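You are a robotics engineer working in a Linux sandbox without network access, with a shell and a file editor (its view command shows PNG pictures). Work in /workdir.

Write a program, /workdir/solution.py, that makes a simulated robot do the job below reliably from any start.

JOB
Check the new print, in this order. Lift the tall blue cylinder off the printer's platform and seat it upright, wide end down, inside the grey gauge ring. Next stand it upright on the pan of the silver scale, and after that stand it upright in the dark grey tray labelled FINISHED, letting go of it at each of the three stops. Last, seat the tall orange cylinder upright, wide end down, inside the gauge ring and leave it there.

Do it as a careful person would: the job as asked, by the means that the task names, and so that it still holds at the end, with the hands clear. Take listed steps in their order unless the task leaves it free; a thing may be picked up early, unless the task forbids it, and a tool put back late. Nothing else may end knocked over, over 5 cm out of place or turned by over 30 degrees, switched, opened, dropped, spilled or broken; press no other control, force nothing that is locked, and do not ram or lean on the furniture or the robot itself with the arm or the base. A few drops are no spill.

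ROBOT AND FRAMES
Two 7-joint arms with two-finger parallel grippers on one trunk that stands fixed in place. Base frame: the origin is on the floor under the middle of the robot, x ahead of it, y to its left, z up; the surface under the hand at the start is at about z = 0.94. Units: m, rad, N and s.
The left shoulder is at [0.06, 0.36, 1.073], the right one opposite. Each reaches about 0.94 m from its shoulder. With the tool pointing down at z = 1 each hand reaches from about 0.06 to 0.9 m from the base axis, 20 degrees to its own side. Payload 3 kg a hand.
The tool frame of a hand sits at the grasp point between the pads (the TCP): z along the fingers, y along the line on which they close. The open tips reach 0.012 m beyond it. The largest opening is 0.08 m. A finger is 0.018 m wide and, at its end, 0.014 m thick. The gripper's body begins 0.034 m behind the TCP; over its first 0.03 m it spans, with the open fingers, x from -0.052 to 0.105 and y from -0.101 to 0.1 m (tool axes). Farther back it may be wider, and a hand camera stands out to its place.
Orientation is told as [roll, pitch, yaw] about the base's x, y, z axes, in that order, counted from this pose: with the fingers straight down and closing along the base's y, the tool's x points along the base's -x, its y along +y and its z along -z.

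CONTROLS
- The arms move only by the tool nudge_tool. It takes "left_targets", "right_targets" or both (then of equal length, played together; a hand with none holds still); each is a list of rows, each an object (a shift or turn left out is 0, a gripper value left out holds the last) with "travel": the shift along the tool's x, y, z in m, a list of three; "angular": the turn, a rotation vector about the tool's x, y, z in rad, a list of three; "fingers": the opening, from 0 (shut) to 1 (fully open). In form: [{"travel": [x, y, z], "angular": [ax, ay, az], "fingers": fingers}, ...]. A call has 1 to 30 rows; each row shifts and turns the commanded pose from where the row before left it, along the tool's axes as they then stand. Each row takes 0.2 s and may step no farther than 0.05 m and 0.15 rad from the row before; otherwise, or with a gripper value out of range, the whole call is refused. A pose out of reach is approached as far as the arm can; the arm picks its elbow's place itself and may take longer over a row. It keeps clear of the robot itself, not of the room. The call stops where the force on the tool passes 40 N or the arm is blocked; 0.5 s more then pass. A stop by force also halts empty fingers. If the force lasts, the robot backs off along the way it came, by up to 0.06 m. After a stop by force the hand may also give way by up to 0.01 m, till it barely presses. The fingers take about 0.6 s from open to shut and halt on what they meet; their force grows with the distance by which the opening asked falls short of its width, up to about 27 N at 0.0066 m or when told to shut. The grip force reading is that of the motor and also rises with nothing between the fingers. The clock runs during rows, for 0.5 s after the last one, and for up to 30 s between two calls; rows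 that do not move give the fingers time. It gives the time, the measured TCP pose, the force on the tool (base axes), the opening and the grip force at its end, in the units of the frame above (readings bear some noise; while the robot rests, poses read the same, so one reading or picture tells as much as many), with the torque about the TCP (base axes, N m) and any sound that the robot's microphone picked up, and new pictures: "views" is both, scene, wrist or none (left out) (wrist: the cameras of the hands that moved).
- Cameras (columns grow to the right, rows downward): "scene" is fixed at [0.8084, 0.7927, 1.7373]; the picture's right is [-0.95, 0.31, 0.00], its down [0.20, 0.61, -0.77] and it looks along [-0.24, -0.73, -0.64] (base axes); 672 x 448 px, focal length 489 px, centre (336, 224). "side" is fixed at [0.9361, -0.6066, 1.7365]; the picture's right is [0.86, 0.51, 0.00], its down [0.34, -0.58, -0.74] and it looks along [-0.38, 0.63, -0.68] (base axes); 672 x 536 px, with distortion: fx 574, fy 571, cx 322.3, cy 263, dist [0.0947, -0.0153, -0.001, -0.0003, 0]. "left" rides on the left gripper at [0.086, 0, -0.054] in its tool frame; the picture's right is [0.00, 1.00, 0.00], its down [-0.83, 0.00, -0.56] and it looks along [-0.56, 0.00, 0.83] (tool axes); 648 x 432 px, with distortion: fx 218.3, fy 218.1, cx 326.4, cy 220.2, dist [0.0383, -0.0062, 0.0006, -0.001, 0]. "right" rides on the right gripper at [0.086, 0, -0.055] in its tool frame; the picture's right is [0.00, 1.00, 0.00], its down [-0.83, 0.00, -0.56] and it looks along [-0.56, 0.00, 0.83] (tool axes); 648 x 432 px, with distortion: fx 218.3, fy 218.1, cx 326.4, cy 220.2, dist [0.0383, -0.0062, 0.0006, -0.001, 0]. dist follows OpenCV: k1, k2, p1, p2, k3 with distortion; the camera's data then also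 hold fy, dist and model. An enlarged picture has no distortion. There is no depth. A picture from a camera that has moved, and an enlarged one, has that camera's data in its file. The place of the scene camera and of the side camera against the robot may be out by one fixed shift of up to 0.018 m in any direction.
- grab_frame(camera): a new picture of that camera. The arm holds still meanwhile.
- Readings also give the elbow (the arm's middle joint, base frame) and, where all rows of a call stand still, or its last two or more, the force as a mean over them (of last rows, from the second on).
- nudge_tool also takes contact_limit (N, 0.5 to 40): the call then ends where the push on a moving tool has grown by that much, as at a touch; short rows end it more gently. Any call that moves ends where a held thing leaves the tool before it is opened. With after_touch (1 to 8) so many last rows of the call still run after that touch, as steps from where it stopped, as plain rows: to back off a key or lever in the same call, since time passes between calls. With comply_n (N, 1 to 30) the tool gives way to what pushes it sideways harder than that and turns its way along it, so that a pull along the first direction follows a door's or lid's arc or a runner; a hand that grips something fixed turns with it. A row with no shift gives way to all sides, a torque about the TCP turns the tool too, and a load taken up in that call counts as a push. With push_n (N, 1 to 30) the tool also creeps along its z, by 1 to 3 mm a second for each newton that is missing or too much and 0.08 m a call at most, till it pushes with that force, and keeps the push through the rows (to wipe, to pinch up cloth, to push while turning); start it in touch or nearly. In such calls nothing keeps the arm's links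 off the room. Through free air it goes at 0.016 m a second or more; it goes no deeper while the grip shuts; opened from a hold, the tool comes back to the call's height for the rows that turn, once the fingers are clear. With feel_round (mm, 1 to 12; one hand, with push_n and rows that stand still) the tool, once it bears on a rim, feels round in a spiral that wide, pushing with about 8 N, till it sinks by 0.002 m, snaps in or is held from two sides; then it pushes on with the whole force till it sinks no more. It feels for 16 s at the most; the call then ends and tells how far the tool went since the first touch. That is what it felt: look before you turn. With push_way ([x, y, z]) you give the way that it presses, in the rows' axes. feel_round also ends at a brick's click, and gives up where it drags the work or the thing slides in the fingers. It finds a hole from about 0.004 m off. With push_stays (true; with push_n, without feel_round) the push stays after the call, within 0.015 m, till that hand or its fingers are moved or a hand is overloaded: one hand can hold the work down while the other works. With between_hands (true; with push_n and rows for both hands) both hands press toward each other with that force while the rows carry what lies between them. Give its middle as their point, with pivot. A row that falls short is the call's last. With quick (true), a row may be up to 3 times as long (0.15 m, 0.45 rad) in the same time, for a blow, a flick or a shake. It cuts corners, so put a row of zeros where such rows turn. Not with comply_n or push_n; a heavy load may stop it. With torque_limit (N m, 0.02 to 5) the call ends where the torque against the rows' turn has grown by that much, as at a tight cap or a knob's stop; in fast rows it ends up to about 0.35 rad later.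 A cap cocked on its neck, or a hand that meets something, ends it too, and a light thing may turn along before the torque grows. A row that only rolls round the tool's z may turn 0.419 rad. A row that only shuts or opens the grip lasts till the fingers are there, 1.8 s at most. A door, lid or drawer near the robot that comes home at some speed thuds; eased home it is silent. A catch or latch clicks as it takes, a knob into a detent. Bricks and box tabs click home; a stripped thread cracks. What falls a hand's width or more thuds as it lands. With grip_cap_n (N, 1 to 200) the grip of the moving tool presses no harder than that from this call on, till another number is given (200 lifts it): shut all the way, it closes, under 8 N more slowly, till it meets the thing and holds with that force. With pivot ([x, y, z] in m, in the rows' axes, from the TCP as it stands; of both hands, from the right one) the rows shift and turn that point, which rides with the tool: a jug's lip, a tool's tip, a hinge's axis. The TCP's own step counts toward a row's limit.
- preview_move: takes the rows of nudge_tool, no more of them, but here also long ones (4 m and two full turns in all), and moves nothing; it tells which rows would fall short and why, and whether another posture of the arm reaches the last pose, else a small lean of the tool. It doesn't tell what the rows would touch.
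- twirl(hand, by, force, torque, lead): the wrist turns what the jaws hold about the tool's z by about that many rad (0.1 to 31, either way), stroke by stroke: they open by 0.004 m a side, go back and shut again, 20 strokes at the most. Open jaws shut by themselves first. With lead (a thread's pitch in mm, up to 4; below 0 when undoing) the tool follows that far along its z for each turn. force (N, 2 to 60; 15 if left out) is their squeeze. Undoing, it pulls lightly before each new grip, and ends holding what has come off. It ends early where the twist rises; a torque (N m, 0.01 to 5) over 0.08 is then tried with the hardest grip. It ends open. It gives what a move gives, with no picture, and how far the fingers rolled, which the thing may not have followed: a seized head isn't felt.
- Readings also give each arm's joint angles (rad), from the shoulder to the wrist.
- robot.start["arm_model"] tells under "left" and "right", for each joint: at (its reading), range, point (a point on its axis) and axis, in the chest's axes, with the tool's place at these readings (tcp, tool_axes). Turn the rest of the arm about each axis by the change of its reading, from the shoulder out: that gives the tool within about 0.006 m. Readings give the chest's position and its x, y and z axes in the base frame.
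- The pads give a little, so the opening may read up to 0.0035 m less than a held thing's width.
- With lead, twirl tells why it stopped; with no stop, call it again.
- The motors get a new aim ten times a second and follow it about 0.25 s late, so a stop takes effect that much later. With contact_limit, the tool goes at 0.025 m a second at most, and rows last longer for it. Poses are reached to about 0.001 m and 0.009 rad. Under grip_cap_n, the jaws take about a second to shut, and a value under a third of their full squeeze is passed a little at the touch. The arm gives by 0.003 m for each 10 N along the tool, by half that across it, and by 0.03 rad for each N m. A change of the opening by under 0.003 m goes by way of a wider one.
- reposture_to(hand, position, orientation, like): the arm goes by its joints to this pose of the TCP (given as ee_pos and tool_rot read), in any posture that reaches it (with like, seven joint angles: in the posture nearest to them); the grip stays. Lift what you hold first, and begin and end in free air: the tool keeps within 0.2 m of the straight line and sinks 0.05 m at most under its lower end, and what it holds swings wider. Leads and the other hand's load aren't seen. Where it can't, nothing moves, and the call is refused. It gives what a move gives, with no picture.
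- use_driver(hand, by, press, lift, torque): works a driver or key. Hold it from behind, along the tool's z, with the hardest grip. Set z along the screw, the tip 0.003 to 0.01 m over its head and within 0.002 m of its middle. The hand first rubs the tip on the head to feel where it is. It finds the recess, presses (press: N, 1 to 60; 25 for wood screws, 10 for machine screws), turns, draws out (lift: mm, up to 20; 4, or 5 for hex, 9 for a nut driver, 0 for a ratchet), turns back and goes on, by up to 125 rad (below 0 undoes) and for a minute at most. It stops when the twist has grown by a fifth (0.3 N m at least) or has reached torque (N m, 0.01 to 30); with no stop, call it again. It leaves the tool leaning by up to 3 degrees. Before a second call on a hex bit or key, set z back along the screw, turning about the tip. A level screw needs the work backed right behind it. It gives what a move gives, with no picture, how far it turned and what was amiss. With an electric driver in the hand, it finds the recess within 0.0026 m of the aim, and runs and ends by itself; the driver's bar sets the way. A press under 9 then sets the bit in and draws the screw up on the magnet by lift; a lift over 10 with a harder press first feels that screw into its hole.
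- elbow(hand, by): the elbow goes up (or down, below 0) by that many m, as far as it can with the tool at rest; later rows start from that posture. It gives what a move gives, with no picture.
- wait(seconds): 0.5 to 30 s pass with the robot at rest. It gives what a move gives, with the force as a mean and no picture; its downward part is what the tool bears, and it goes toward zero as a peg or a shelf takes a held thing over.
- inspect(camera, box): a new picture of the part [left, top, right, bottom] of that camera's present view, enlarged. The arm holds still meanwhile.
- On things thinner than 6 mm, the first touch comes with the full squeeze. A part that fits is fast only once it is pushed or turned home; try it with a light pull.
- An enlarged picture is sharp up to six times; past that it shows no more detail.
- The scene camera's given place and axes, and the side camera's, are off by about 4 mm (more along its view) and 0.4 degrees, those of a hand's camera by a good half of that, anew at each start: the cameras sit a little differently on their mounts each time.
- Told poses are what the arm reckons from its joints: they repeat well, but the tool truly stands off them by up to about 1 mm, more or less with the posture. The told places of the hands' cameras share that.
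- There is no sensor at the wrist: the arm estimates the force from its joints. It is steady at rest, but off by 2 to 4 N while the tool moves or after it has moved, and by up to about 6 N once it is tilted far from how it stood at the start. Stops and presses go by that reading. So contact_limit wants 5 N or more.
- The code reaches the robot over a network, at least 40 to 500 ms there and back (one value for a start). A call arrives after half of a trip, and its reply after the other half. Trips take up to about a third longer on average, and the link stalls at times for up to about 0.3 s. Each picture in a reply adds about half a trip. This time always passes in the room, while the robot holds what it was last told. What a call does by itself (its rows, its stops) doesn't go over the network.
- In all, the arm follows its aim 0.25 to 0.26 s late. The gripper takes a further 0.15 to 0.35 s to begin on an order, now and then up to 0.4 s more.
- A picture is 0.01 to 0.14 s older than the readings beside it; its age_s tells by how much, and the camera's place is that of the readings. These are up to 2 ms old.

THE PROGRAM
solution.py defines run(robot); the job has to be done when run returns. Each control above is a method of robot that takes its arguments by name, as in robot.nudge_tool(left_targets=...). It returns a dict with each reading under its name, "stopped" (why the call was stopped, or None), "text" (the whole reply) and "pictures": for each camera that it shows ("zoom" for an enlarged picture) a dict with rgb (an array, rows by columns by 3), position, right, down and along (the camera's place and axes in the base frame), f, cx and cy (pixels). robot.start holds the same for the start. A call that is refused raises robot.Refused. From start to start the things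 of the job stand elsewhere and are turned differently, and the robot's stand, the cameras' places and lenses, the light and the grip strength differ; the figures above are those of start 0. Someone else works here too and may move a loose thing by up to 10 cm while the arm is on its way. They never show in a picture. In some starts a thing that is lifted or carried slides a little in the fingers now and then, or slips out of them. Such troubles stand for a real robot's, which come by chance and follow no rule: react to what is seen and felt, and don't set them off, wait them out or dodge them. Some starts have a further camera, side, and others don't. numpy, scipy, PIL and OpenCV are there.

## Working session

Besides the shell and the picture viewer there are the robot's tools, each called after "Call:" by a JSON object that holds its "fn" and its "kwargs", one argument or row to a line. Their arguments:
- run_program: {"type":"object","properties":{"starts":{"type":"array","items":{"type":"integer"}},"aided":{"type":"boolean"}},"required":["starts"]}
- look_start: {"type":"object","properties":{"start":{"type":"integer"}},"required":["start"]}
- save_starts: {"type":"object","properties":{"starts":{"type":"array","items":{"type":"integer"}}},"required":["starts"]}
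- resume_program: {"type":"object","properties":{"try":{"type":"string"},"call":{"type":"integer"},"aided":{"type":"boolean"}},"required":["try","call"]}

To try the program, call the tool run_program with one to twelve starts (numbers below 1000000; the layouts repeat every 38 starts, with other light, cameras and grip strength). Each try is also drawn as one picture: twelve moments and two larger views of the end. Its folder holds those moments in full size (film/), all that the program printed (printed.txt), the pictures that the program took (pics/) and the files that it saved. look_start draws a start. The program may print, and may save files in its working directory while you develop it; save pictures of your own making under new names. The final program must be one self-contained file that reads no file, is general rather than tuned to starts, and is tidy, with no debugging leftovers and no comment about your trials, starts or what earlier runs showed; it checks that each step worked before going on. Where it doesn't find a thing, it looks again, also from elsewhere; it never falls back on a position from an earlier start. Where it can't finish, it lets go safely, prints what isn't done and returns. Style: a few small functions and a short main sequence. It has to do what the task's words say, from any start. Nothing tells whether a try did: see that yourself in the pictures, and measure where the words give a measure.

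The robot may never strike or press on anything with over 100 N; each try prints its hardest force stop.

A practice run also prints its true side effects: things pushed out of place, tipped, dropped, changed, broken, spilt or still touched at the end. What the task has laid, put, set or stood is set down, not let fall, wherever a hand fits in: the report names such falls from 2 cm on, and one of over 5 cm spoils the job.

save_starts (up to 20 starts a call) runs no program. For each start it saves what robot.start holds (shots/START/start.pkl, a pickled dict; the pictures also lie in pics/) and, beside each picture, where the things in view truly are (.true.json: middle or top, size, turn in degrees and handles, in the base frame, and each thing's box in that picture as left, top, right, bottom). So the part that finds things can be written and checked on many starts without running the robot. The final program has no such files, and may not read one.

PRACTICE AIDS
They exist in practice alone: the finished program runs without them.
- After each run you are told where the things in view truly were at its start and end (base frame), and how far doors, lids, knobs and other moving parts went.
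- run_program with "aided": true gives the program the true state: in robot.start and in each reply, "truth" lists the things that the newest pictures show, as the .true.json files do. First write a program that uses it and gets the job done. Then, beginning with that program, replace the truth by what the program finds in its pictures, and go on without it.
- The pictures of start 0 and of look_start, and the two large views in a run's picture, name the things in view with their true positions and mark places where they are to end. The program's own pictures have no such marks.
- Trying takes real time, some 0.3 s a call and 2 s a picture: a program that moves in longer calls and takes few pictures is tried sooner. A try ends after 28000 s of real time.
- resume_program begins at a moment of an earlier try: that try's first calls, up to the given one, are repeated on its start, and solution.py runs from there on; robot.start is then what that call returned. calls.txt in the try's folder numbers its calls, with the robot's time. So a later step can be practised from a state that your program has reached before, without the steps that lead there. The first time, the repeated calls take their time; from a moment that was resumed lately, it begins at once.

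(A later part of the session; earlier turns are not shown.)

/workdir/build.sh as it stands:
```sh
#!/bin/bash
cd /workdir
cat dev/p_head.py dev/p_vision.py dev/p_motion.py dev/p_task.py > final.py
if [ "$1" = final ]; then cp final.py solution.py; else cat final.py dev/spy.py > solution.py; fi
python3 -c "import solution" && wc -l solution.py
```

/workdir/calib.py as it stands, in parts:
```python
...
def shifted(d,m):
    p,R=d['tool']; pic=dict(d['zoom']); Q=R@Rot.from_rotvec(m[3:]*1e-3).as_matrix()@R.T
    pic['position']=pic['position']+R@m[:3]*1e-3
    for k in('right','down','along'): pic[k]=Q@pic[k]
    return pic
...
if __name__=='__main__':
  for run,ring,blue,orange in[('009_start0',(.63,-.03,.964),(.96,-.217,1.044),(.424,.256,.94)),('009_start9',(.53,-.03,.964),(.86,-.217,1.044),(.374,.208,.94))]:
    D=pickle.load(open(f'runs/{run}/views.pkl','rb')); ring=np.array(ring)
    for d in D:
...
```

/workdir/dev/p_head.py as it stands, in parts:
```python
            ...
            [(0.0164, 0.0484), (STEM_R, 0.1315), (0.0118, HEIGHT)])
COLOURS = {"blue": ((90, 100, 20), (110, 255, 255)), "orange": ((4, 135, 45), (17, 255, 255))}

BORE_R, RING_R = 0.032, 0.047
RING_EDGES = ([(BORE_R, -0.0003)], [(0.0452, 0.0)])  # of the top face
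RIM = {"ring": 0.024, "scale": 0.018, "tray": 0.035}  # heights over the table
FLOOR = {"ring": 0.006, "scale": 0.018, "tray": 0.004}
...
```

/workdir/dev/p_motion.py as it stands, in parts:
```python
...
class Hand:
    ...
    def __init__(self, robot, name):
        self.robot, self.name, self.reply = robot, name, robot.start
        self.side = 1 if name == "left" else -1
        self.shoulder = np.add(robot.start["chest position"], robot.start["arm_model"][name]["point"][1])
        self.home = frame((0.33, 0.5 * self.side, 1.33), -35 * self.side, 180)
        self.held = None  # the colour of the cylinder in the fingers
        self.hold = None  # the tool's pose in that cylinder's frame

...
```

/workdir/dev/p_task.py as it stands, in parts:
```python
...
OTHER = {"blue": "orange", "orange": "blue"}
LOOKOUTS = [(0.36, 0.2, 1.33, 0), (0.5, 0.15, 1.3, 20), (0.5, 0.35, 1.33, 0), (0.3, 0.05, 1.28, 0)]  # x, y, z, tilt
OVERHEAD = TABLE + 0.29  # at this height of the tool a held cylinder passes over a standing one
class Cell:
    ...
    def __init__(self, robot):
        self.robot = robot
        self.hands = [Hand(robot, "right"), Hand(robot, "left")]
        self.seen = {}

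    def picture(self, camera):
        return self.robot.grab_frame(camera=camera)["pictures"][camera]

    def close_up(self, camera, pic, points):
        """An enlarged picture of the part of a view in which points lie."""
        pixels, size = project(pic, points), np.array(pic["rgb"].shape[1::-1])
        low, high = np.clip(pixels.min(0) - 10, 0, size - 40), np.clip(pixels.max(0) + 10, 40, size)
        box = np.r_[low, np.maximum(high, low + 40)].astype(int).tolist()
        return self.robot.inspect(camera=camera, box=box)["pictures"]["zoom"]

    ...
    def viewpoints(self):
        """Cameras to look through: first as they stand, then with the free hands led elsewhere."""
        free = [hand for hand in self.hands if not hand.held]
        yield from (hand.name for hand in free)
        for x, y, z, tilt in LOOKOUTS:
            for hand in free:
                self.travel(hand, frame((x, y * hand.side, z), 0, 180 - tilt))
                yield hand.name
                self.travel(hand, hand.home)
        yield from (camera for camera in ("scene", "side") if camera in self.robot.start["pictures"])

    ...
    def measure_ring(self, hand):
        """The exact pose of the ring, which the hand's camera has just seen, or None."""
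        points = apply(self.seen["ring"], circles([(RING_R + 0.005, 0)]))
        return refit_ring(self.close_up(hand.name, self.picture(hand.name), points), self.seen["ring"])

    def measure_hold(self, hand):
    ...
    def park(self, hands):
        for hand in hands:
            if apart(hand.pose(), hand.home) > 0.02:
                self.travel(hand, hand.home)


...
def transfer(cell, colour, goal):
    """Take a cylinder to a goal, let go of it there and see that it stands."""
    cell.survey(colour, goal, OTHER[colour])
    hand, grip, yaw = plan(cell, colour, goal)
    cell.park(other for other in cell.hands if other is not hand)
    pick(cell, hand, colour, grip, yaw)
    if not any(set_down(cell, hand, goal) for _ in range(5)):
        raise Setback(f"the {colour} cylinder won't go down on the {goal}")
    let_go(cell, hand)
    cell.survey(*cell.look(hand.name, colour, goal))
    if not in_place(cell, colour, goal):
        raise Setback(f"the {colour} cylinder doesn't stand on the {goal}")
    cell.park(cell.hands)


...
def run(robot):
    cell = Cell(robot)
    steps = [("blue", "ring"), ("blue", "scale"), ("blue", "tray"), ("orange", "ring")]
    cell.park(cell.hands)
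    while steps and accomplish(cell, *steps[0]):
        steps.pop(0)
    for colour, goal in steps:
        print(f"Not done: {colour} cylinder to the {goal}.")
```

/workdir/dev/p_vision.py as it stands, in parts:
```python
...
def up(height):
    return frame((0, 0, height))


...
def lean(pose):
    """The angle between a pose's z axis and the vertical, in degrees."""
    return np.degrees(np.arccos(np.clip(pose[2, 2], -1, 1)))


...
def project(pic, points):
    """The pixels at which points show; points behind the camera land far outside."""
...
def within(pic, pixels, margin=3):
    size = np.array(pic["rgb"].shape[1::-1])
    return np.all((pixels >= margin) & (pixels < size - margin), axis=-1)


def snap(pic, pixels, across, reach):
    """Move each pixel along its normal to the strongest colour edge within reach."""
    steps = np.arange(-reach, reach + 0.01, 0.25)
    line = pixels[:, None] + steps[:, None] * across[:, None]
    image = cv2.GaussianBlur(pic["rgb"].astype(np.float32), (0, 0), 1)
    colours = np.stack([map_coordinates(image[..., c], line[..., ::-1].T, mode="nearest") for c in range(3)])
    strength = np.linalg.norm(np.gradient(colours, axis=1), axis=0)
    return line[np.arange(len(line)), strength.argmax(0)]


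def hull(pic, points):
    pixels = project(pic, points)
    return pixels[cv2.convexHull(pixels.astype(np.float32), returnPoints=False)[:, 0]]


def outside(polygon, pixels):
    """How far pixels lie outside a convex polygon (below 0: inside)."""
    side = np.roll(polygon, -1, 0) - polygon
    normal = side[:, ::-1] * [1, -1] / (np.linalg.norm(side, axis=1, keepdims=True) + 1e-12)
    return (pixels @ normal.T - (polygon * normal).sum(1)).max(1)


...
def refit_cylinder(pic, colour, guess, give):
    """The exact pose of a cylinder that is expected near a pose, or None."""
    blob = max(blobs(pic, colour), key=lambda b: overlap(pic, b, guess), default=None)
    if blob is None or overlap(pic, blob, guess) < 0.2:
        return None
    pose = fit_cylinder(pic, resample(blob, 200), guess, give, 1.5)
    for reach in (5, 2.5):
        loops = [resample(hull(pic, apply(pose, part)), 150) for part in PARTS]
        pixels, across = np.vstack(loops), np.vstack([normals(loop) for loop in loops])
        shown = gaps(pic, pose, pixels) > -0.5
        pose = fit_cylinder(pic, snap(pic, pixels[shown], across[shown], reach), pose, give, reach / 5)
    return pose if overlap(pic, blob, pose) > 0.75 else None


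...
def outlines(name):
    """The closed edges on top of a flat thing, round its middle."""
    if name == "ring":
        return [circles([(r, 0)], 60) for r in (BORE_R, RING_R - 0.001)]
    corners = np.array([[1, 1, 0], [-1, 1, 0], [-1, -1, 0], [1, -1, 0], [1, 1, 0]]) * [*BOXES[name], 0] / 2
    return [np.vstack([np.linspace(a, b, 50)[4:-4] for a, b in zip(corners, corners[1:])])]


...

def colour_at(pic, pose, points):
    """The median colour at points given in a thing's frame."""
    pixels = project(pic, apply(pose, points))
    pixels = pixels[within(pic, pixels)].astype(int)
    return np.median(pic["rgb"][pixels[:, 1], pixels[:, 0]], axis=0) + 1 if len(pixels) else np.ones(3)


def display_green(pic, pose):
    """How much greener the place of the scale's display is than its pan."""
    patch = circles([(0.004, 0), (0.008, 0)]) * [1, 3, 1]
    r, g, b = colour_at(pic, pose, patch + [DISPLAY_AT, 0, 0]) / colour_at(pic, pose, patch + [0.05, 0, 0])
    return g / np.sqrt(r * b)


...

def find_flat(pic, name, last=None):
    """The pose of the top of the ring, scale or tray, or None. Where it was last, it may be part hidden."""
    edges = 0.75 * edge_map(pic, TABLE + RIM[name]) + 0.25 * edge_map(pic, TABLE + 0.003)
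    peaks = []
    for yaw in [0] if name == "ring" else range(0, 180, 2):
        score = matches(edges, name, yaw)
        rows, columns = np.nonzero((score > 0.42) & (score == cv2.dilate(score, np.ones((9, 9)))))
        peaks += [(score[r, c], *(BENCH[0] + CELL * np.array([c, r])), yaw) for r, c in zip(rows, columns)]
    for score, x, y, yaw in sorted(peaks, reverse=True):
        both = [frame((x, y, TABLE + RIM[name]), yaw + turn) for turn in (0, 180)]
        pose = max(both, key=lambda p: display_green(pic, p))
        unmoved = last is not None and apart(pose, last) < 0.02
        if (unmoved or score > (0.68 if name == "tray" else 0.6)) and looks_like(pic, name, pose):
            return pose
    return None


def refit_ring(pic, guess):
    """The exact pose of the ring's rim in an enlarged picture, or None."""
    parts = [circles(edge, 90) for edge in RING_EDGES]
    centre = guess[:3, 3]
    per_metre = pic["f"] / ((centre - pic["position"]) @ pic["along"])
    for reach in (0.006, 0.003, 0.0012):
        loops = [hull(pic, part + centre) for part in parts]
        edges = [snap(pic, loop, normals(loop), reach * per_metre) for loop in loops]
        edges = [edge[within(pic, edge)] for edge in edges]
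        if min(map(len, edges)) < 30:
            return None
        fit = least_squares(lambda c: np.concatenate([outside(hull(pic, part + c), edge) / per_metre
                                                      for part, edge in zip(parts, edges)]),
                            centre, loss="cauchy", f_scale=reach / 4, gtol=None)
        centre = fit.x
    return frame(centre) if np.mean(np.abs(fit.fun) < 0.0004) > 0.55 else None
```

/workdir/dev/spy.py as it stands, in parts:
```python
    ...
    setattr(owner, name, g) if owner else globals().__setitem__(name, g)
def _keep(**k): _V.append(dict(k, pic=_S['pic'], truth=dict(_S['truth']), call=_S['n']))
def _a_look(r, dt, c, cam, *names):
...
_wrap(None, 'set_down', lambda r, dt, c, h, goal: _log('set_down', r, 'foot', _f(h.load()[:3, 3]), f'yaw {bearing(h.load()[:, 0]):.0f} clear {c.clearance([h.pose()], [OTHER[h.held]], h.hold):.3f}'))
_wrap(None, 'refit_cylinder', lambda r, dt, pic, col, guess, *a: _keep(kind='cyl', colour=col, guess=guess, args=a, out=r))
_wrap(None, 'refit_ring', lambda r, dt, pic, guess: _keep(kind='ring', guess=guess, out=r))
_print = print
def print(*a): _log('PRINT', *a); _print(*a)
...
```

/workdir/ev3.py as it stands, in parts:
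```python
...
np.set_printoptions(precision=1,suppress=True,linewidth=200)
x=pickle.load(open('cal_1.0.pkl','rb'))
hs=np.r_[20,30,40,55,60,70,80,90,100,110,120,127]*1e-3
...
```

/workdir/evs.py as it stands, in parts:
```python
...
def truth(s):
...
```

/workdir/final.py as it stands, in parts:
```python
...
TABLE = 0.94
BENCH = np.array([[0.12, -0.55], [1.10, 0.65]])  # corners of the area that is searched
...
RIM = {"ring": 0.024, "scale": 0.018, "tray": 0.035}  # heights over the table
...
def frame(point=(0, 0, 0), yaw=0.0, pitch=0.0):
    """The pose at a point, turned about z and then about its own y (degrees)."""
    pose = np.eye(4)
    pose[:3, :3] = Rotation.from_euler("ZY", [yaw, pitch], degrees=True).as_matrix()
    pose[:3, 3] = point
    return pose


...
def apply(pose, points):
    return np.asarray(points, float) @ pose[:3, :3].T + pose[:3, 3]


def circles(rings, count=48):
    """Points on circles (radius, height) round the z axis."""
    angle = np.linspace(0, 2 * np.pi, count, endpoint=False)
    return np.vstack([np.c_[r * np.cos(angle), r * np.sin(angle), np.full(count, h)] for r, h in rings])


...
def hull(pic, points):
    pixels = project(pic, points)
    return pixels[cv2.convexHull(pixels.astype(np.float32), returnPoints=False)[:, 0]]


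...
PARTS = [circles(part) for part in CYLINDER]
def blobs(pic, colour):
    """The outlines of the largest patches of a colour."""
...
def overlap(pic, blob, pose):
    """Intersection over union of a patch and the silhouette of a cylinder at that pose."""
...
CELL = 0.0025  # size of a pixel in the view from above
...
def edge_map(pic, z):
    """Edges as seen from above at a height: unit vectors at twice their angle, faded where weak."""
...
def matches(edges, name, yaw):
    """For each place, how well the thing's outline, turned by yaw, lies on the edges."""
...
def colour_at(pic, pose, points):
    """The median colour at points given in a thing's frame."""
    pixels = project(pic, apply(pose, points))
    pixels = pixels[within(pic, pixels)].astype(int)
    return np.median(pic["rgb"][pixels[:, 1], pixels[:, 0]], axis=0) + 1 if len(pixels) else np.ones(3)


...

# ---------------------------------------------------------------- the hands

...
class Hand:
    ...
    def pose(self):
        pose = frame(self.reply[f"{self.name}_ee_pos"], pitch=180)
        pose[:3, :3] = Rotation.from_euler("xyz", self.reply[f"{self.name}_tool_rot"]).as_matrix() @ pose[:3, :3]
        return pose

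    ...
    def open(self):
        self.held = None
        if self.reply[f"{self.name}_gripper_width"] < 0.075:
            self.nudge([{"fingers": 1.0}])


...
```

View /workdir/mine/m1.png

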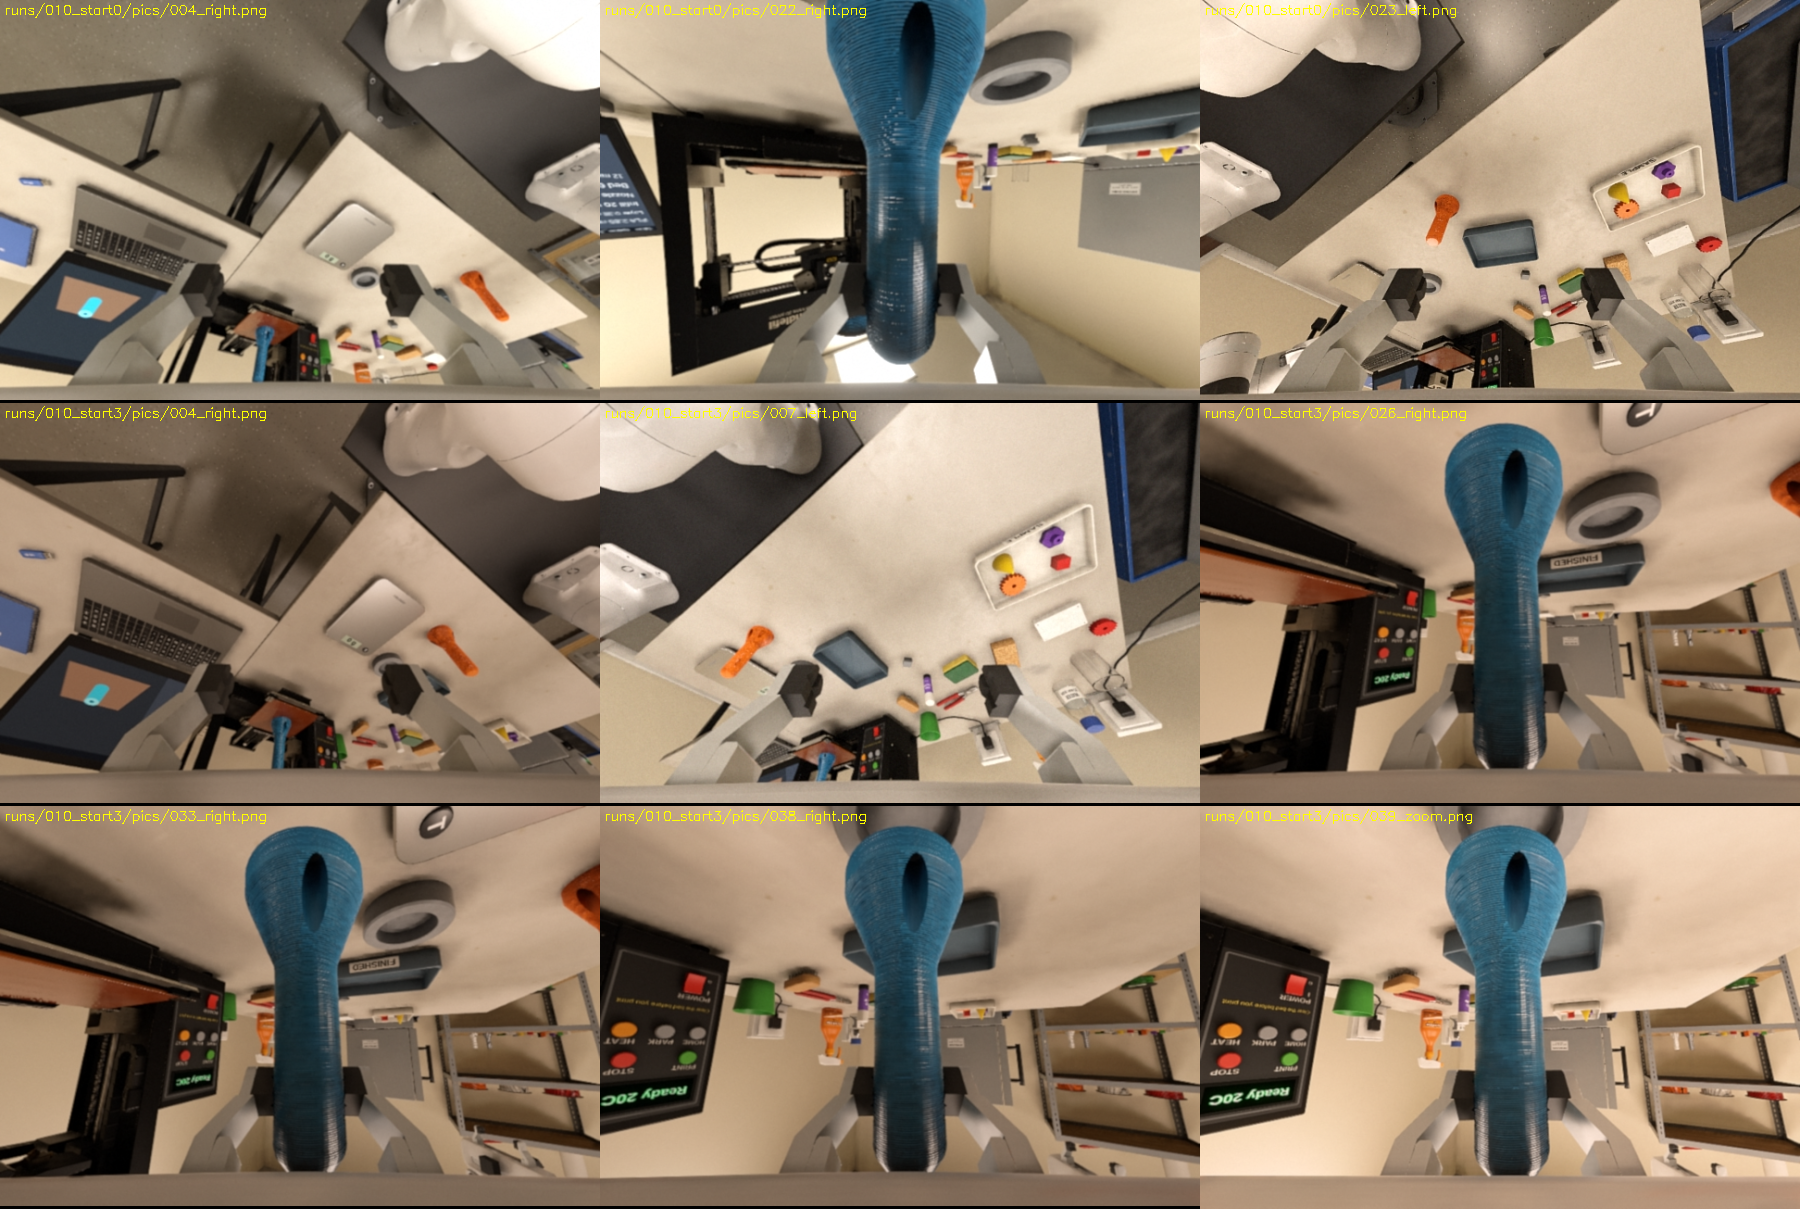

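```bash
cd /workdir && cat > L.py <<'E'
import json,pickle,glob,os,sys,time
exec(open('/workdir/final.py').read())
np.set_printoptions(precision=2,suppress=True,linewidth=170)
def load(f):
    d=json.load(open(f[:-4]+'.json')); d={k:(np.array(v) if isinstance(v,list) else v) for k,v in d.items()}
    d['rgb']=np.ascontiguousarray(cv2.imread(f)[...,::-1]); return d
def draw(pic,pose,col=(0,255,0),im=None):
    im=pic['rgb'][...,::-1].copy() if im is None else im
    for p in PARTS: cv2.polylines(im,[(np.clip(hull(pic,apply(pose,p)),-3000,3000)*8).astype(np.int32)],True,col,1,cv2.LINE_AA,3)
    return im
E
cat runs/010_start0/pics/022_right.json; cat > t1.py <<'E'
from L import *
for f,c in(('runs/010_start0/pics/022_right.png',(.63,-.03)),('runs/010_start3/pics/026_right.png',(.53,-.03)),('runs/010_start3/pics/033_right.png',(.53,-.03))):
    pic=load(f); name='ring'
    for w in (.75,1):
        edges = w * edge_map(pic, TABLE + RIM[name]) + (1-w) * edge_map(pic, TABLE + 0.003)
        sc=matches(edges,'ring',0); r,k=np.unravel_index(sc.argmax(),sc.shape); pose=frame((*(BENCH[0]+CELL*np.array([k,r])),.964)); print(sc.max(),pose[:3,3]*1e3,end=' ')
    face = colour_at(pic, pose, circles([(0.039, 0)])); table = colour_at(pic, pose, circles([(0.07, -RIM[name])]))
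    print(face,table,face.mean() / table.mean(), face[2] / face[0] * table[0] / table[2])
V=pickle.load(open('runs/010_start3/fits.pkl','rb')); v=V[-1]; pic=v['pic']
hsv=cv2.cvtColor(cv2.GaussianBlur(pic['rgb'],(0,0),.8),cv2.COLOR_RGB2HSV)
for y in range(40,400,30): print(y,[hsv[y,x].tolist() for x in(305,330,355,400)])
im=draw(pic,v['guess']); b=blobs(pic,'blue')[0]; cv2.polylines(im,[b],True,(0,0,255)); cv2.imwrite('mine/a.png',im); print(overlap(pic,b,v['guess']))
E
python3 t1.py
```

```text
{"position": [0.4847, -0.2541, 1.0743], "right": [-0.4949, 0.869, -0.0019], "down": [-0.0633, -0.0338, 0.9975], "along": [0.8667, 0.4936, 0.0717], "f": 218.3, "cx": 326.4, "cy": 220.2, "fy": 218.1, "dist": [0.0383, -0.0062, 0.0006, -0.001, 0], "model": "radial", "age_s": 0.031}0.7469845 [625. -35. 964.] 0.92243385 [627.5 -35.  964. ] [181. 171. 161.] [145.5 138.  143. ] 1.2028135990621338 0.9050535100258856
0.6990763 [527.5 -25.  964. ] 0.84568954 [527.5 -25.  964. ] [161. 142. 128.] [165.5 145.  132.5] 0.9729119638826185 0.9930387905777569
0.69323146 [527.5 -27.5 964. ] 0.83830106 [527.5 -27.5 964. ] [148. 131. 118.] [152.  133.  120.5] 0.9790382244143034 1.0057194123584163
40 [[99, 125, 126], [98, 156, 121], [98, 139, 138], [13, 50, 187]]
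70 [[99, 136, 116], [100, 166, 80], [100, 185, 73], [14, 68, 219]]
100 [[98, 129, 113], [99, 197, 92], [100, 163, 108], [15, 91, 45]]
130 [[99, 126, 113], [98, 159, 127], [99, 133, 149], [23, 10, 104]]
160 [[99, 139, 103], [98, 151, 103], [99, 131, 142], [45, 6, 88]]
190 [[99, 102, 107], [99, 157, 91], [100, 87, 137], [14, 69, 225]]
220 [[98, 116, 79], [99, 156, 85], [100, 48, 128], [14, 77, 235]]
250 [[97, 85, 66], [98, 140, 80], [99, 58, 105], [14, 61, 143]]
280 [[97, 95, 62], [99, 129, 73], [99, 82, 112], [14, 66, 155]]
310 [[98, 76, 67], [97, 110, 58], [98, 69, 92], [15, 70, 150]]
340 [[11, 32, 170], [98, 101, 63], [0, 0, 97], [14, 45, 181]]
370 [[12, 34, 185], [96, 78, 49], [12, 15, 83], [17, 85, 215]]
0.6148572076155938
```

View /workdir/mine/a.png

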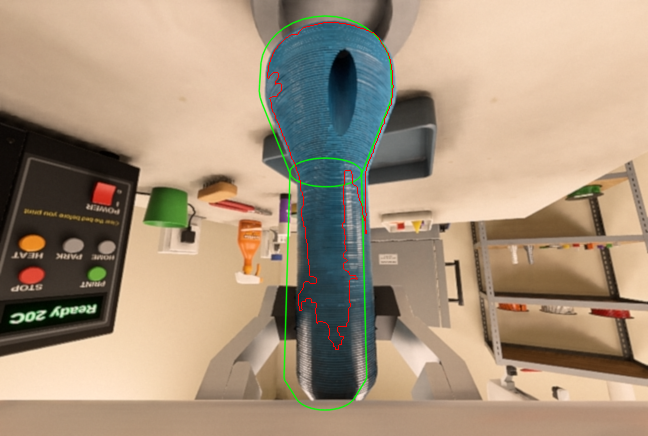

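```bash
cd /workdir && cat > t2.py <<'E'
from L import *
from evs import truth
def white(pic):
    g=np.mgrid[.3:.7:.02,-.3:.4:.02].reshape(2,-1).T
    return colour_at(pic,up(TABLE),np.c_[g,0*g[:,0]])
def sil(pic,pose,er=2):
    m=np.zeros(pic['rgb'].shape[:2],np.uint8)
    for p in PARTS: cv2.fillPoly(m,[np.clip(hull(pic,apply(pose,p)),-3000,3000).astype(np.int32)],1)
    return cv2.erode(m,np.ones((2*er+1,)*2))>0
def hs(pic,w,m):
    im=np.clip(cv2.GaussianBlur(pic['rgb'],(0,0),.8)*(w.mean()/w),0,255).astype(np.uint8); h=cv2.cvtColor(im,cv2.COLOR_RGB2HSV)[m]
    return np.percentile(h,[5,25,50,95],axis=0).T.astype(int).tolist()
for run in('010_start0','010_start3'):
    for f in sorted(glob.glob(f'runs/{run}/pics/*_right.png')): w=white(load(f)); print(f[-13:-10],(w/w.mean()),end=' ')
    print()
    W=white(load(f'runs/{run}/pics/000_right.png'))
    for v in pickle.load(open(f'runs/{run}/fits.pkl','rb')):
        if v['kind']=='cyl': print(v['colour'],hs(v['pic'],W,sil(v['pic'],v['guess'] if v['out'] is None else v['out'],6)))
tr=[];bl=[];orr=[];ws=[]
for s in range(28):
    d=pickle.load(open(f'shots/{s}/start.pkl','rb')); T=truth(s)
    for cam,pic in d['pictures'].items():
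        w=white(pic); ws.append(w/w.mean())
        if cam in('scene','side'): continue
        m=np.zeros(pic['rgb'].shape[:2],np.uint8); px=project(pic,apply(frame(*T['tray']),outlines('tray')[0]*.9))
        if within(pic,px).all(): cv2.fillPoly(m,[px.astype(np.int32)],1); tr.append(hs(pic,w,m>0))
        m=sil(pic,frame(T['blue'][0]),2)
        if cam=='right' and m.sum()>100: bl.append(hs(pic,w,m))
        m=sil(pic,frame(T['orange'][0]),3)
        if m.sum()>300: orr.append(hs(pic,w,m))
print('white',np.percentile(ws,[0,10,50,90,100],axis=0))
for n,a in(('tray',tr),('blue',bl),('orange',orr)): print(n,len(a)); print(np.percentile(a,[10,50,90],axis=0).astype(int).tolist())
E
python3 t2.py
```

```text
000 [1. 1. 1.] 004 [1. 1. 1.] 010 [1. 1. 1.] 013 [1. 1. 1.] 022 [1. 1. 1.] 029 [1. 1. 1.] 036 [1. 1. 1.] 043 [1. 1. 1.] 050 [1. 1. 1.] 
blue [[103, 103, 104, 105], [121, 149, 163, 193], [100, 140, 174, 211]]
orange [[9, 11, 11, 12], [170, 201, 211, 229], [142, 157, 165, 190]]
blue [[103, 103, 103, 105], [125, 163, 181, 201], [104, 148, 166, 204]]
blue [[103, 103, 104, 106], [114, 155, 177, 207], [81, 106, 122, 174]]
000 [1. 1. 1.] 004 [1. 1. 1.] 010 [1. 1. 1.] 013 [1. 1. 1.] 017 [1. 1. 1.] 026 [1. 1. 1.] 033 [1. 1. 1.] 034 [1. 1. 1.] 038 [1. 1. 1.] 
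blue [[102, 103, 103, 105], [12, 139, 166, 192], [93, 126, 157, 200]]
orange [[10, 11, 12, 14], [157, 193, 209, 229], [130, 138, 146, 184]]
blue [[102, 103, 103, 104], [140, 170, 180, 201], [104, 143, 162, 196]]
blue [[103, 103, 103, 105], [124, 164, 177, 204], [87, 104, 121, 170]]
blue [[102, 103, 103, 106], [45, 138, 162, 192], [49, 89, 129, 184]]
white [[1. 1. 1.]
 [1. 1. 1.]
 [1. 1. 1.]
 [1. 1. 1.]
 [1. 1. 1.]]
tray 44
[[[103, 104, 105, 106], [58, 62, 65, 83], [37, 58, 93, 110]], [[104, 105, 105, 107], [67, 72, 74, 92], [54, 88, 116, 132]], [[105, 106, 106, 108], [75, 80, 84, 97], [75, 115, 137, 152]]]
blue 28
[[[102, 103, 103, 104], [75, 161, 173, 195], [66, 86, 98, 122]], [[103, 104, 104, 105], [148, 171, 180, 199], [84, 103, 122, 148]], [[103, 104, 104, 105], [160, 177, 185, 204], [105, 127, 145, 171]]]
orange 34
[[[6, 10, 11, 11], [30, 89, 177, 213], [91, 134, 141, 165]], [[9, 11, 11, 13], [115, 190, 210, 229], [132, 154, 167, 205]], [[10, 12, 12, 14], [195, 212, 220, 237], [157, 179, 189, 223]]]
```

```bash
cd /workdir && python3 - <<'E'
h=open('dev/p_head.py').read()
h=h.replace('COLOURS = {"blue": ((90, 100, 20), (110, 255, 255)), "orange": ((4, 135, 45), (17, 255, 255))}','COLOURS = {"blue": ((97, 108, 20), (110, 255, 255)), "orange": ((4, 125, 45), (16, 255, 255))}  # HSV')
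open('dev/p_head.py','w').write(h)
s=open('dev/p_vision.py').read()
old=s[s.index('def colour_at'):s.index('def display_green')]
s=s.replace(old,'')
s=s.replace('def snap(pic',old+'''def colour_gain(pic):
    """The gains for red, green and blue that turn the bench top grey."""
    bench = colour_at(pic, frame((0.5, 0, TABLE)), circles([(r, 0) for r in np.arange(0.03, 0.3, 0.03)]))
    return bench.mean() / bench


def balanced(pic, gain):
    return dict(pic, rgb=np.clip(pic["rgb"] * gain, 0, 255).astype(np.uint8))


def snap(pic''')
old=s[s.index('    table = colour_at(pic, pose, circles([(0.07'):s.index('def find_flat')]
s=s.replace(old,'''    shade = face.mean() / colour_at(pic, pose, circles([(0.15, -RIM[name])])).mean()
    blueness = face[2] / face[0]
    if name == "ring":
        return 0.85 < blueness < 1.4
    if shade < 0.8 and blueness > 1.22:
        return name == "tray"
    return name == "scale" and shade > 0.45 and display_green(pic, pose) > 1.02


''')
open('dev/p_vision.py','w').write(s)
t=open('dev/p_task.py').read()
t=t.replace('''        self.seen = {}
''','''        self.gains = {camera: colour_gain(pic) for camera, pic in robot.start["pictures"].items()}
        self.seen = {}
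''').replace('''return self.robot.grab_frame(camera=camera)["pictures"][camera]''','''return balanced(self.robot.grab_frame(camera=camera)["pictures"][camera], self.gains[camera])''').replace('''return self.robot.inspect(camera=camera, box=box)["pictures"]["zoom"]''','''return balanced(self.robot.inspect(camera=camera, box=box)["pictures"]["zoom"], self.gains[camera])''')
t=t.replace('if camera in self.robot.start["pictures"])','if camera in self.gains)')
t=t.replace("    cell.park(cell.hands)\n    while steps","    while steps")
t=t.replace("LOOKOUTS = [(0.36, 0.2, 1.33, 0), (0.5, 0.15, 1.3, 20), (0.5, 0.35, 1.33, 0), (0.3, 0.05, 1.28, 0)]","LOOKOUTS = [(0.38, 0.2, 1.35, 0), (0.52, 0.2, 1.3, 20), (0.56, 0.3, 1.33, -15), (0.32, 0.05, 1.28, 0)]")
open('dev/p_task.py','w').write(t)
m=open('dev/p_motion.py').read()
m=m.replace("frame((0.33, 0.5 * self.side, 1.33), -35 * self.side, 180)","frame((0.4, 0.48 * self.side, 1.35), -10 * self.side, 180)")
open('dev/p_motion.py','w').write(m)
p=open('dev/spy.py').read()
p=p.replace("def _keep(**k): _V.append(dict(k, pic=_S['pic'], ","def _keep(**k): _V.append(dict(k, ").replace("_keep(kind='cyl', ","_keep(pic=pic, kind='cyl', ").replace("_keep(kind='ring', ","_keep(pic=pic, kind='ring', ")
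open('dev/spy.py','w').write(p)
E
./build.sh; cat > t1.py <<'E'
from L import *
g=colour_gain(load('runs/010_start3/pics/000_right.png')); print(g)
V=pickle.load(open('runs/010_start3/fits.pkl','rb')); v=V[-1]; pic=balanced(v['pic'],g)
p=refit_cylinder(pic,'blue',v['guess'],.3); print(apply(p,[0,0,.069])*1e3,lean(p),v['truth']['cyl'][0])
im=draw(pic,p); b=blobs(pic,'blue')[0]; cv2.polylines(im,[b],True,(0,0,255)); cv2.imwrite('mine/a.png',im); print(overlap(pic,b,p))
E
python3 t1.py
```

```text
769 solution.py
[0.84 1.01 1.22]
[ 526.27  -30.71 1079.76] 1.3159805470780888 {'name': 'cylinder', 'centre': [0.528, -0.037, 1.08], 'size': [0.063, 0.063, 0.138], 'yaw': 145.0, 'tilt': 1, 'foot_top_z': [1.01, 1.15]}
0.8728893891818236
```

View /workdir/mine/a.png

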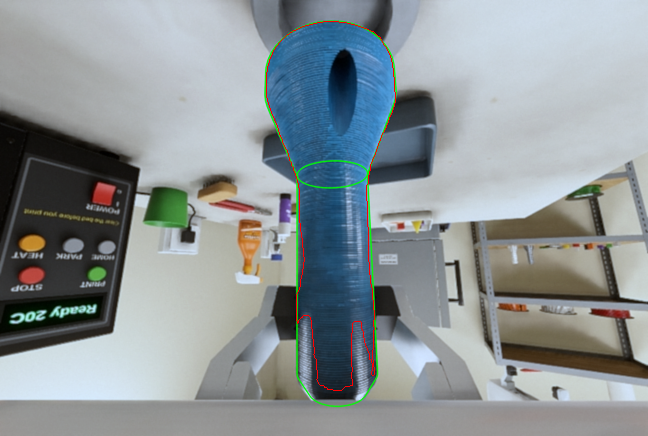

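```bash
cd /workdir && cat > t1.py <<'E'
from L import *
g=colour_gain(load('runs/010_start3/pics/000_right.png'))
V=pickle.load(open('runs/010_start3/fits.pkl','rb')); v=[v for v in V if v['kind']=='ring'][0]; pic=balanced(v['pic'],g)
p=refit_ring(pic,v['guess']); print(p[:3,3]*1e3,pic['f'])
im=pic['rgb'][...,::-1].copy(); im0=im.copy()
for e in RING_EDGES: cv2.polylines(im,[(hull(pic,apply(p,circles(e,90)))*8).astype(np.int32)],True,(0,255,0),1,cv2.LINE_AA,3)
cv2.imwrite('mine/a.png',np.hstack([im0,im]))
E
python3 t1.py
```

```text
[528.9  -33.74 967.57] 1083.4
```

View /workdir/mine/a.png

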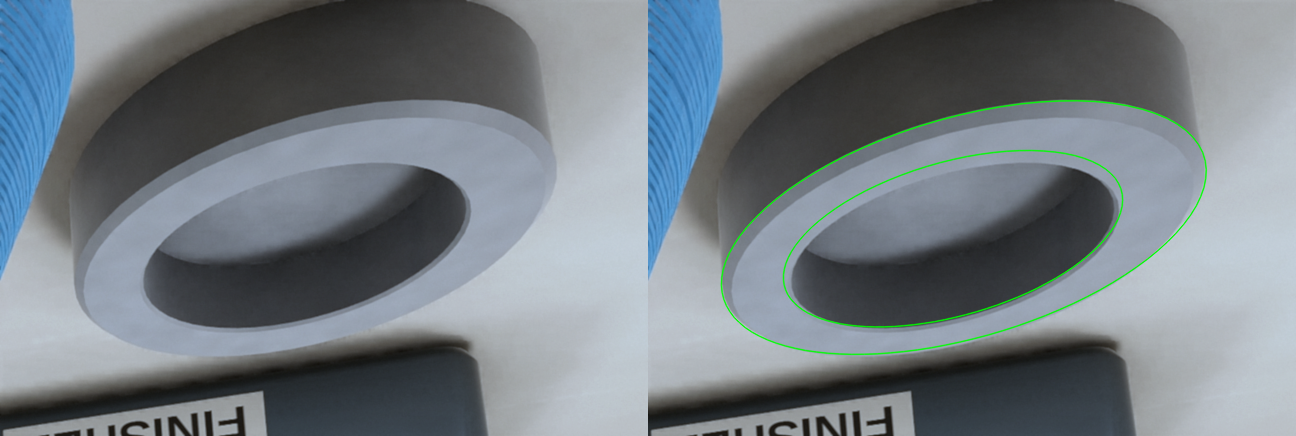

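```bash
cd /workdir && python3 - <<'E'
h=open('dev/p_head.py').read()
h=h.replace("RING_EDGES = ([(BORE_R, -0.0003)], [(0.0452, 0.0)])  # of the top face\n","")
open('dev/p_head.py','w').write(h)
s=open('dev/p_vision.py').read()
old=s[s.index('def snap'):s.index('def hull')]
s=s.replace(old,'''def snap(pic, pixels, spans):
    """Move each pixel to the strongest colour edge within plus or minus its span."""
    line = pixels[:, None] + np.linspace(-1, 1, 41)[:, None] * spans[:, None]
    image = cv2.GaussianBlur(pic["rgb"].astype(np.float32), (0, 0), 1)
    colours = np.stack([map_coordinates(image[..., c], line[..., ::-1].T, mode="nearest") for c in range(3)])
    strength = np.linalg.norm(np.gradient(colours, axis=1), axis=0)
    return line[np.arange(len(line)), strength.argmax(0)]


''')
s=s.replace("snap(pic, pixels[shown], across[shown], reach)","snap(pic, pixels[shown], across[shown] * reach)")
s=s[:s.index('def refit_ring')]+'''def refit_ring(pic, guess):
    """The exact pose of the ring's rim from the edge of its bore in an enlarged picture, or None."""
    bore = circles([(BORE_R, -0.0007)], 120)
    centre = guess[:3, 3]
    per_metre = pic["f"] / ((centre - pic["position"]) @ pic["along"])
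    for reach, trust in ((0.007, 1.0), (0.004, 0.3), (0.002, 0.0)):
        pixels = project(pic, centre + bore)
        edge = snap(pic, pixels, project(pic, centre + bore * (1 + reach / BORE_R)) - pixels)
        edge = edge[within(pic, edge)]
        if len(edge) < 80:
            return None
        fit = least_squares(lambda c: np.r_[outside(hull(pic, c + bore), edge) / per_metre,
                                            np.full(10, trust * (c[2] - guess[2, 3]))],
                            centre, loss="cauchy", f_scale=reach / 6, gtol=None)
        centre = fit.x
    return frame(centre) if np.mean(np.abs(fit.fun[:-10]) < 0.0003) > 0.6 else None
'''
open('dev/p_vision.py','w').write(s)
E
./build.sh; cat > t3.py <<'E'
from L import *
from calib import shifted
np.set_printoptions(precision=1,suppress=True)
x=pickle.load(open('cal_1.0.pkl','rb'))
src=open('final.py').read(); src=src[src.index('def refit_ring'):src.index('# ---------------------------------------------------------------- the hands')].replace("return frame(centre) if np.mean(np.abs(fit.fun[:-10]) < 0.0003) > 0.6 else None","return frame(centre),np.mean(np.abs(fit.fun[:-10]) < 0.0003)"); exec(src)
rng=np.random.default_rng(0)
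for k,(run,ring) in enumerate([('009_start0',(.63,-.03,.964)),('009_start9',(.53,-.03,.964))]):
    for d in pickle.load(open(f'runs/{run}/views.pkl','rb')):
        if d['name']!='ring': continue
        m=14+k*21+(d['hand']=='left')*6; pic=shifted(d,x[m:m+6]); T=np.array(ring)+x[14+k*21+12:14+k*21+15]*1e-3
        o=[refit_ring(pic,frame(T+rng.uniform(-.004,.004,3))) for _ in range(6)]
        e=np.array([(p[:3,3]-T)*1e3 for p,s in o]); print(d['hand'],np.median(e,0),'spread',np.ptp(e,axis=0),[round(s,2) for p,s in o][:3])
g=colour_gain(load('runs/010_start3/pics/000_right.png'))
V=pickle.load(open('runs/010_start3/fits.pkl','rb')); v=[v for v in V if v['kind']=='ring'][0]; pic=balanced(v['pic'],g)
p,s=refit_ring(pic,v['guess']); print(p[:3,3]*1e3,s)
E
python3 t3.py
```

```text
765 solution.py
right [ 0.7 -0.7 -1.1] spread [0. 0. 0.] [np.float64(0.89), np.float64(0.9), np.float64(0.89)]
right [-1.3 -0.3 -0.6] spread [0. 0. 0.] [np.float64(0.91), np.float64(0.92), np.float64(0.9)]
right [ 1.  -2.   0.1] spread [0. 0. 0.] [np.float64(0.94), np.float64(0.95), np.float64(0.92)]
right [ 0.2 -0.  -0.8] spread [0. 0. 0.] [np.float64(0.9), np.float64(0.91), np.float64(0.91)]
right [-0.3 -0.2  0.4] spread [0. 0. 0.] [np.float64(0.68), np.float64(0.71), np.float64(0.68)]
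right [ 0.3  0.5 -0.3] spread [7.  7.3 3.2] [np.float64(0.89), np.float64(0.19), np.float64(0.9)]
left [-0.2 -0.1  0.6] spread [0.1 0.  0.1] [np.float64(0.78), np.float64(0.77), np.float64(0.78)]
left [-0.   0.1  0.3] spread [0. 0. 0.] [np.float64(0.88), np.float64(0.88), np.float64(0.88)]
left [-0.4 -0.1  0.8] spread [0. 0. 0.] [np.float64(0.88), np.float64(0.88), np.float64(0.88)]
left [-0.1  0.   0.4] spread [0.1 0.  0.1] [np.float64(0.74), np.float64(0.76), np.float64(0.75)]
right [ 0.2 -0.2 -0.6] spread [0.  0.  0.1] [np.float64(0.81), np.float64(0.82), np.float64(0.82)]
right [-0.7 -0.7 -0.3] spread [0.  0.  0.1] [np.float64(0.9), np.float64(0.88), np.float64(0.86)]
right [ 0.3 -0.7 -0.5] spread [0.  0.  0.1] [np.float64(0.87), np.float64(0.88), np.float64(0.88)]
right [-0.2  0.2 -0.1] spread [0. 0. 0.] [np.float64(0.91), np.float64(0.91), np.float64(0.91)]
right [-0.8 -0.5  0.3] spread [0.  0.  0.1] [np.float64(0.74), np.float64(0.74), np.float64(0.74)]
right [ 0.6  0.5 -0.4] spread [0. 0. 0.] [np.float64(0.92), np.float64(0.92), np.float64(0.92)]
left [ 0.1  0.1 -0.3] spread [0.1 0.1 0.3] [np.float64(0.82), np.float64(0.82), np.float64(0.81)]
left [ 0.3  0.4 -0.7] spread [0. 0. 0.] [np.float64(0.86), np.float64(0.85), np.float64(0.85)]
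left [0.1 0.  0.3] spread [0.  0.  0.1] [np.float64(0.85), np.float64(0.86), np.float64(0.82)]
left [-0.6  0.2  1.4] spread [0.  0.  0.1] [np.float64(0.71), np.float64(0.69), np.float64(0.71)]
[528.  -21.  962.2] 0.9333333333333333
```

```bash
cd /workdir && python3 - <<'E'
t=open('dev/p_task.py').read()
t=t.replace('''        return refit_ring(self.close_up(hand.name, self.picture(hand.name), points), self.seen["ring"])
''','''        zoom = self.close_up(hand.name, self.picture(hand.name), points)
        fits = (refit_ring(zoom, self.seen["ring"] @ up(shift)) for shift in (0, -0.002, 0.002))
        return next((pose for pose in fits if pose is not None), None)
''')
open('dev/p_task.py','w').write(t)
E
./build.sh
```

```text
767 solution.py
```

Call:
{"fn": "run_program", "kwargs": {
  "starts": [0,3],
  "aided": true
}}

```text
start 0: the program ran to its end; ended at 75 s after 65 calls; force stops 0; side effects: blue cylinder is still touched; picture: runs/011_start0/film.png
truly, at the start (base frame, m): cylinder middle [0.96, -0.217, 1.113], turned 90.0 degrees; gauge ring top [0.63, -0.03, 0.946], turned 90.0 degrees; bench scale pan top [0.512, -0.2, 0.958], turned 90.0 degrees; finished tray top [0.615, 0.298, 0.944], turned -113.0 degrees; cylinder middle [0.424, 0.256, 1.009], turned 110.0 degrees; finished tray middle [0.615, 0.298, 0.957], turned -113.0 degrees; bench scale middle [0.53, -0.2, 0.949], turned 90.0 degrees; bench scale tare button middle [0.616, -0.145, 0.959], slid to -0.0 (shut 0.0, open 0.002)
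truly, at the end (base frame, m): cylinder middle [0.619, -0.027, 1.075], turned 112.0 degrees; gauge ring top [0.628, -0.025, 0.946], turned 89.0 degrees; bench scale pan top [0.512, -0.2, 0.958], turned 90.0 degrees; finished tray top [0.615, 0.298, 0.944], turned -113.0 degrees; cylinder middle [0.424, 0.256, 1.009], turned 110.0 degrees; gauge ring middle [0.628, -0.025, 0.952], turned 89.0 degrees; bench scale tare button middle [0.616, -0.145, 0.959], slid to -0.0 (shut 0.0, open 0.002); bench scale middle [0.53, -0.2, 0.949], turned 90.0 degrees; printer stop key middle [0.981, -0.038, 1.112], slid to -0.0 (shut 0.0, open 0.003); finished tray middle [0.615, 0.298, 0.957], turned -113.0 degrees; printer heat key middle [0.981, -0.043, 1.078], slid to -0.0 (shut 0.0, open 0.003); printer park key middle [0.981, -0.012, 1.078], slid to -0.0 (shut 0.0, open 0.003); printer print key middle [0.981, 0.014, 1.112], slid to -0.0 (shut 0.0, open 0.003); printer home key middle [0.981, 0.019, 1.078], slid to -0.0 (shut 0.0, open 0.003); printer power switch middle [0.979, 0.005, 1.009], turned to 12.0 degrees (shut -12.0, open 12.0); cube with shifted layers middle [0.781, 0.277, 0.952], turned 136.0 degrees
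truly, parts that move: bench scale tare button slides from 0 (shut) to 2 (open) mm: -0 at the start, -0 to -0 on the way, -0 at the end; print platform slides from 0 (shut) to 160 (open) mm: 0 at the start, 0 to 0 on the way, 0 at the end; print head slides from -5 (shut) to 125 (open) mm: -0 at the start, -0 to -0 on the way, -0 at the end; filament feed lever turns from 0 (shut) to 60 (open) degrees: -0 at the start, -0 to -0 on the way, -0 at the end; upright cable chain slides from -2 (shut) to 168 (open) mm: 0 at the start, 0 to 0.1 on the way, 0.1 at the end; printer stop key slides from 0 (shut) to 3 (open) mm: -0 at the start, -0 to -0 on the way, -0 at the end; printer gantry slides from 0 (shut) to 168 (open) mm: 0 at the start, 0 to 0.1 on the way, 0.1 at the end; printer heat key slides from 0 (shut) to 3 (open) mm: -0 at the start, -0 to -0 on the way, -0 at the end
Trying again: the blue cylinder won't go down on the ring.
Not done: blue cylinder to the ring.
Not done: blue cylinder to the scale.
Not done: blue cylinder to the tray.
Not done: orange cylinder to the ring.

start 3: the program ran to its end; ended at 85 s after 60 calls; force stops 0; side effects: none; picture: runs/011_start3/film.png
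truly, at the start (base frame, m): cylinder middle [0.86, -0.217, 1.113], turned 90.0 degrees; gauge ring top [0.53, -0.03, 0.946], turned 90.0 degrees; bench scale pan top [0.412, -0.2, 0.958], turned 90.0 degrees; finished tray top [0.579, 0.143, 0.944], turned 177.0 degrees; cylinder middle [0.357, -0.005, 1.009], turned -108.0 degrees; bench scale middle [0.43, -0.2, 0.949], turned 90.0 degrees; bench scale tare button middle [0.516, -0.145, 0.959], slid to -0.0 (shut 0.0, open 0.002); finished tray middle [0.579, 0.143, 0.957], turned 177.0 degrees; glue stick cap middle [0.79, 0.285, 1.022], turned -100.0 degrees; cube with shifted layers middle [0.681, 0.277, 0.952], turned 136.0 degrees; gauge ring middle [0.53, -0.03, 0.952], turned 90.0 degrees; glue stick middle [0.79, 0.285, 0.982], turned -100.0 degrees
truly, at the end (base frame, m): cylinder middle [0.532, -0.024, 1.015], turned 145.0 degrees; gauge ring top [0.532, -0.023, 0.946], turned 90.0 degrees; bench scale pan top [0.412, -0.2, 0.958], turned 90.0 degrees; finished tray top [0.579, 0.143, 0.944], turned 177.0 degrees; cylinder middle [0.357, -0.005, 1.009], turned -108.0 degrees; gauge ring middle [0.532, -0.023, 0.952], turned 90.0 degrees; finished tray middle [0.579, 0.143, 0.957], turned 177.0 degrees; bench scale tare button middle [0.516, -0.145, 0.959], slid to -0.0 (shut 0.0, open 0.002); printer print key middle [0.881, 0.014, 1.112], slid to -0.0 (shut 0.0, open 0.003); printer stop key middle [0.881, -0.038, 1.112], slid to -0.0 (shut 0.0, open 0.003); printer home key middle [0.881, 0.019, 1.078], slid to -0.0 (shut 0.0, open 0.003); printer park key middle [0.881, -0.012, 1.078], slid to -0.0 (shut 0.0, open 0.003); printer heat key middle [0.881, -0.043, 1.078], slid to -0.0 (shut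 0.0, open 0.003); bench scale middle [0.43, -0.2, 0.949], turned 90.0 degrees; cube with shifted layers middle [0.681, 0.277, 0.952], turned 136.0 degrees; printer power switch middle [0.879, 0.005, 1.009], turned to 12.0 degrees (shut -12.0, open 12.0)
truly, parts that move: bench scale tare button slides from 0 (shut) to 2 (open) mm: -0 at the start, -0 to -0 on the way, -0 at the end; print head slides from -5 (shut) to 125 (open) mm: -0 at the start, -0 to -0 on the way, -0 at the end; upright cable chain slides from -2 (shut) to 168 (open) mm: 0 at the start, 0 to 0 on the way, 0 at the end; print platform slides from 0 (shut) to 160 (open) mm: 0 at the start, 0 to 0 on the way, 0 at the end; printer gantry slides from 0 (shut) to 168 (open) mm: 0 at the start, 0 to 0.1 on the way, 0.1 at the end; printer stop key slides from 0 (shut) to 3 (open) mm: -0 at the start, -0 to -0 on the way, -0 at the end; printer heat key slides from 0 (shut) to 3 (open) mm: -0 at the start, -0 to -0 on the way, -0 at the end; printer park key slides from 0 (shut) to 3 (open) mm: -0 at the start, -0 to -0 on the way, -0 at the end
Trying again: the blue cylinder doesn't stand on the ring.
Trying again: the blue cylinder isn't where it was.
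Trying again: the blue cylinder isn't where it was.
Trying again: the blue cylinder isn't where it was.
):
  File "solution.py", line 764, in run
    try: _run(_Spy(robot))
         ~~~~^^^^^^^^^^^^^
  File "solution.py", line 703, in run
    while steps and accomplish(cell, *steps[0]):
                    ~~~~~~~~~~^^^^^^^^^^^^^^^^^
  File "solution.py", line 696, in accomplish
    recover(cell)
    ~~~~~~~^^^^^^
  File "solution.py", line 683, in recover
    hand.go(hand.pose() @ up(-0.05))
    ~~~~~~~^^^^^^^^^^^^^^^^^^^^^^^^^
  File "solution.py", line 405, in go
    raise Setback(f"the {self.name} hand didn't get where it should")
<run_path>.Setback: the left hand didn't get where it should
```

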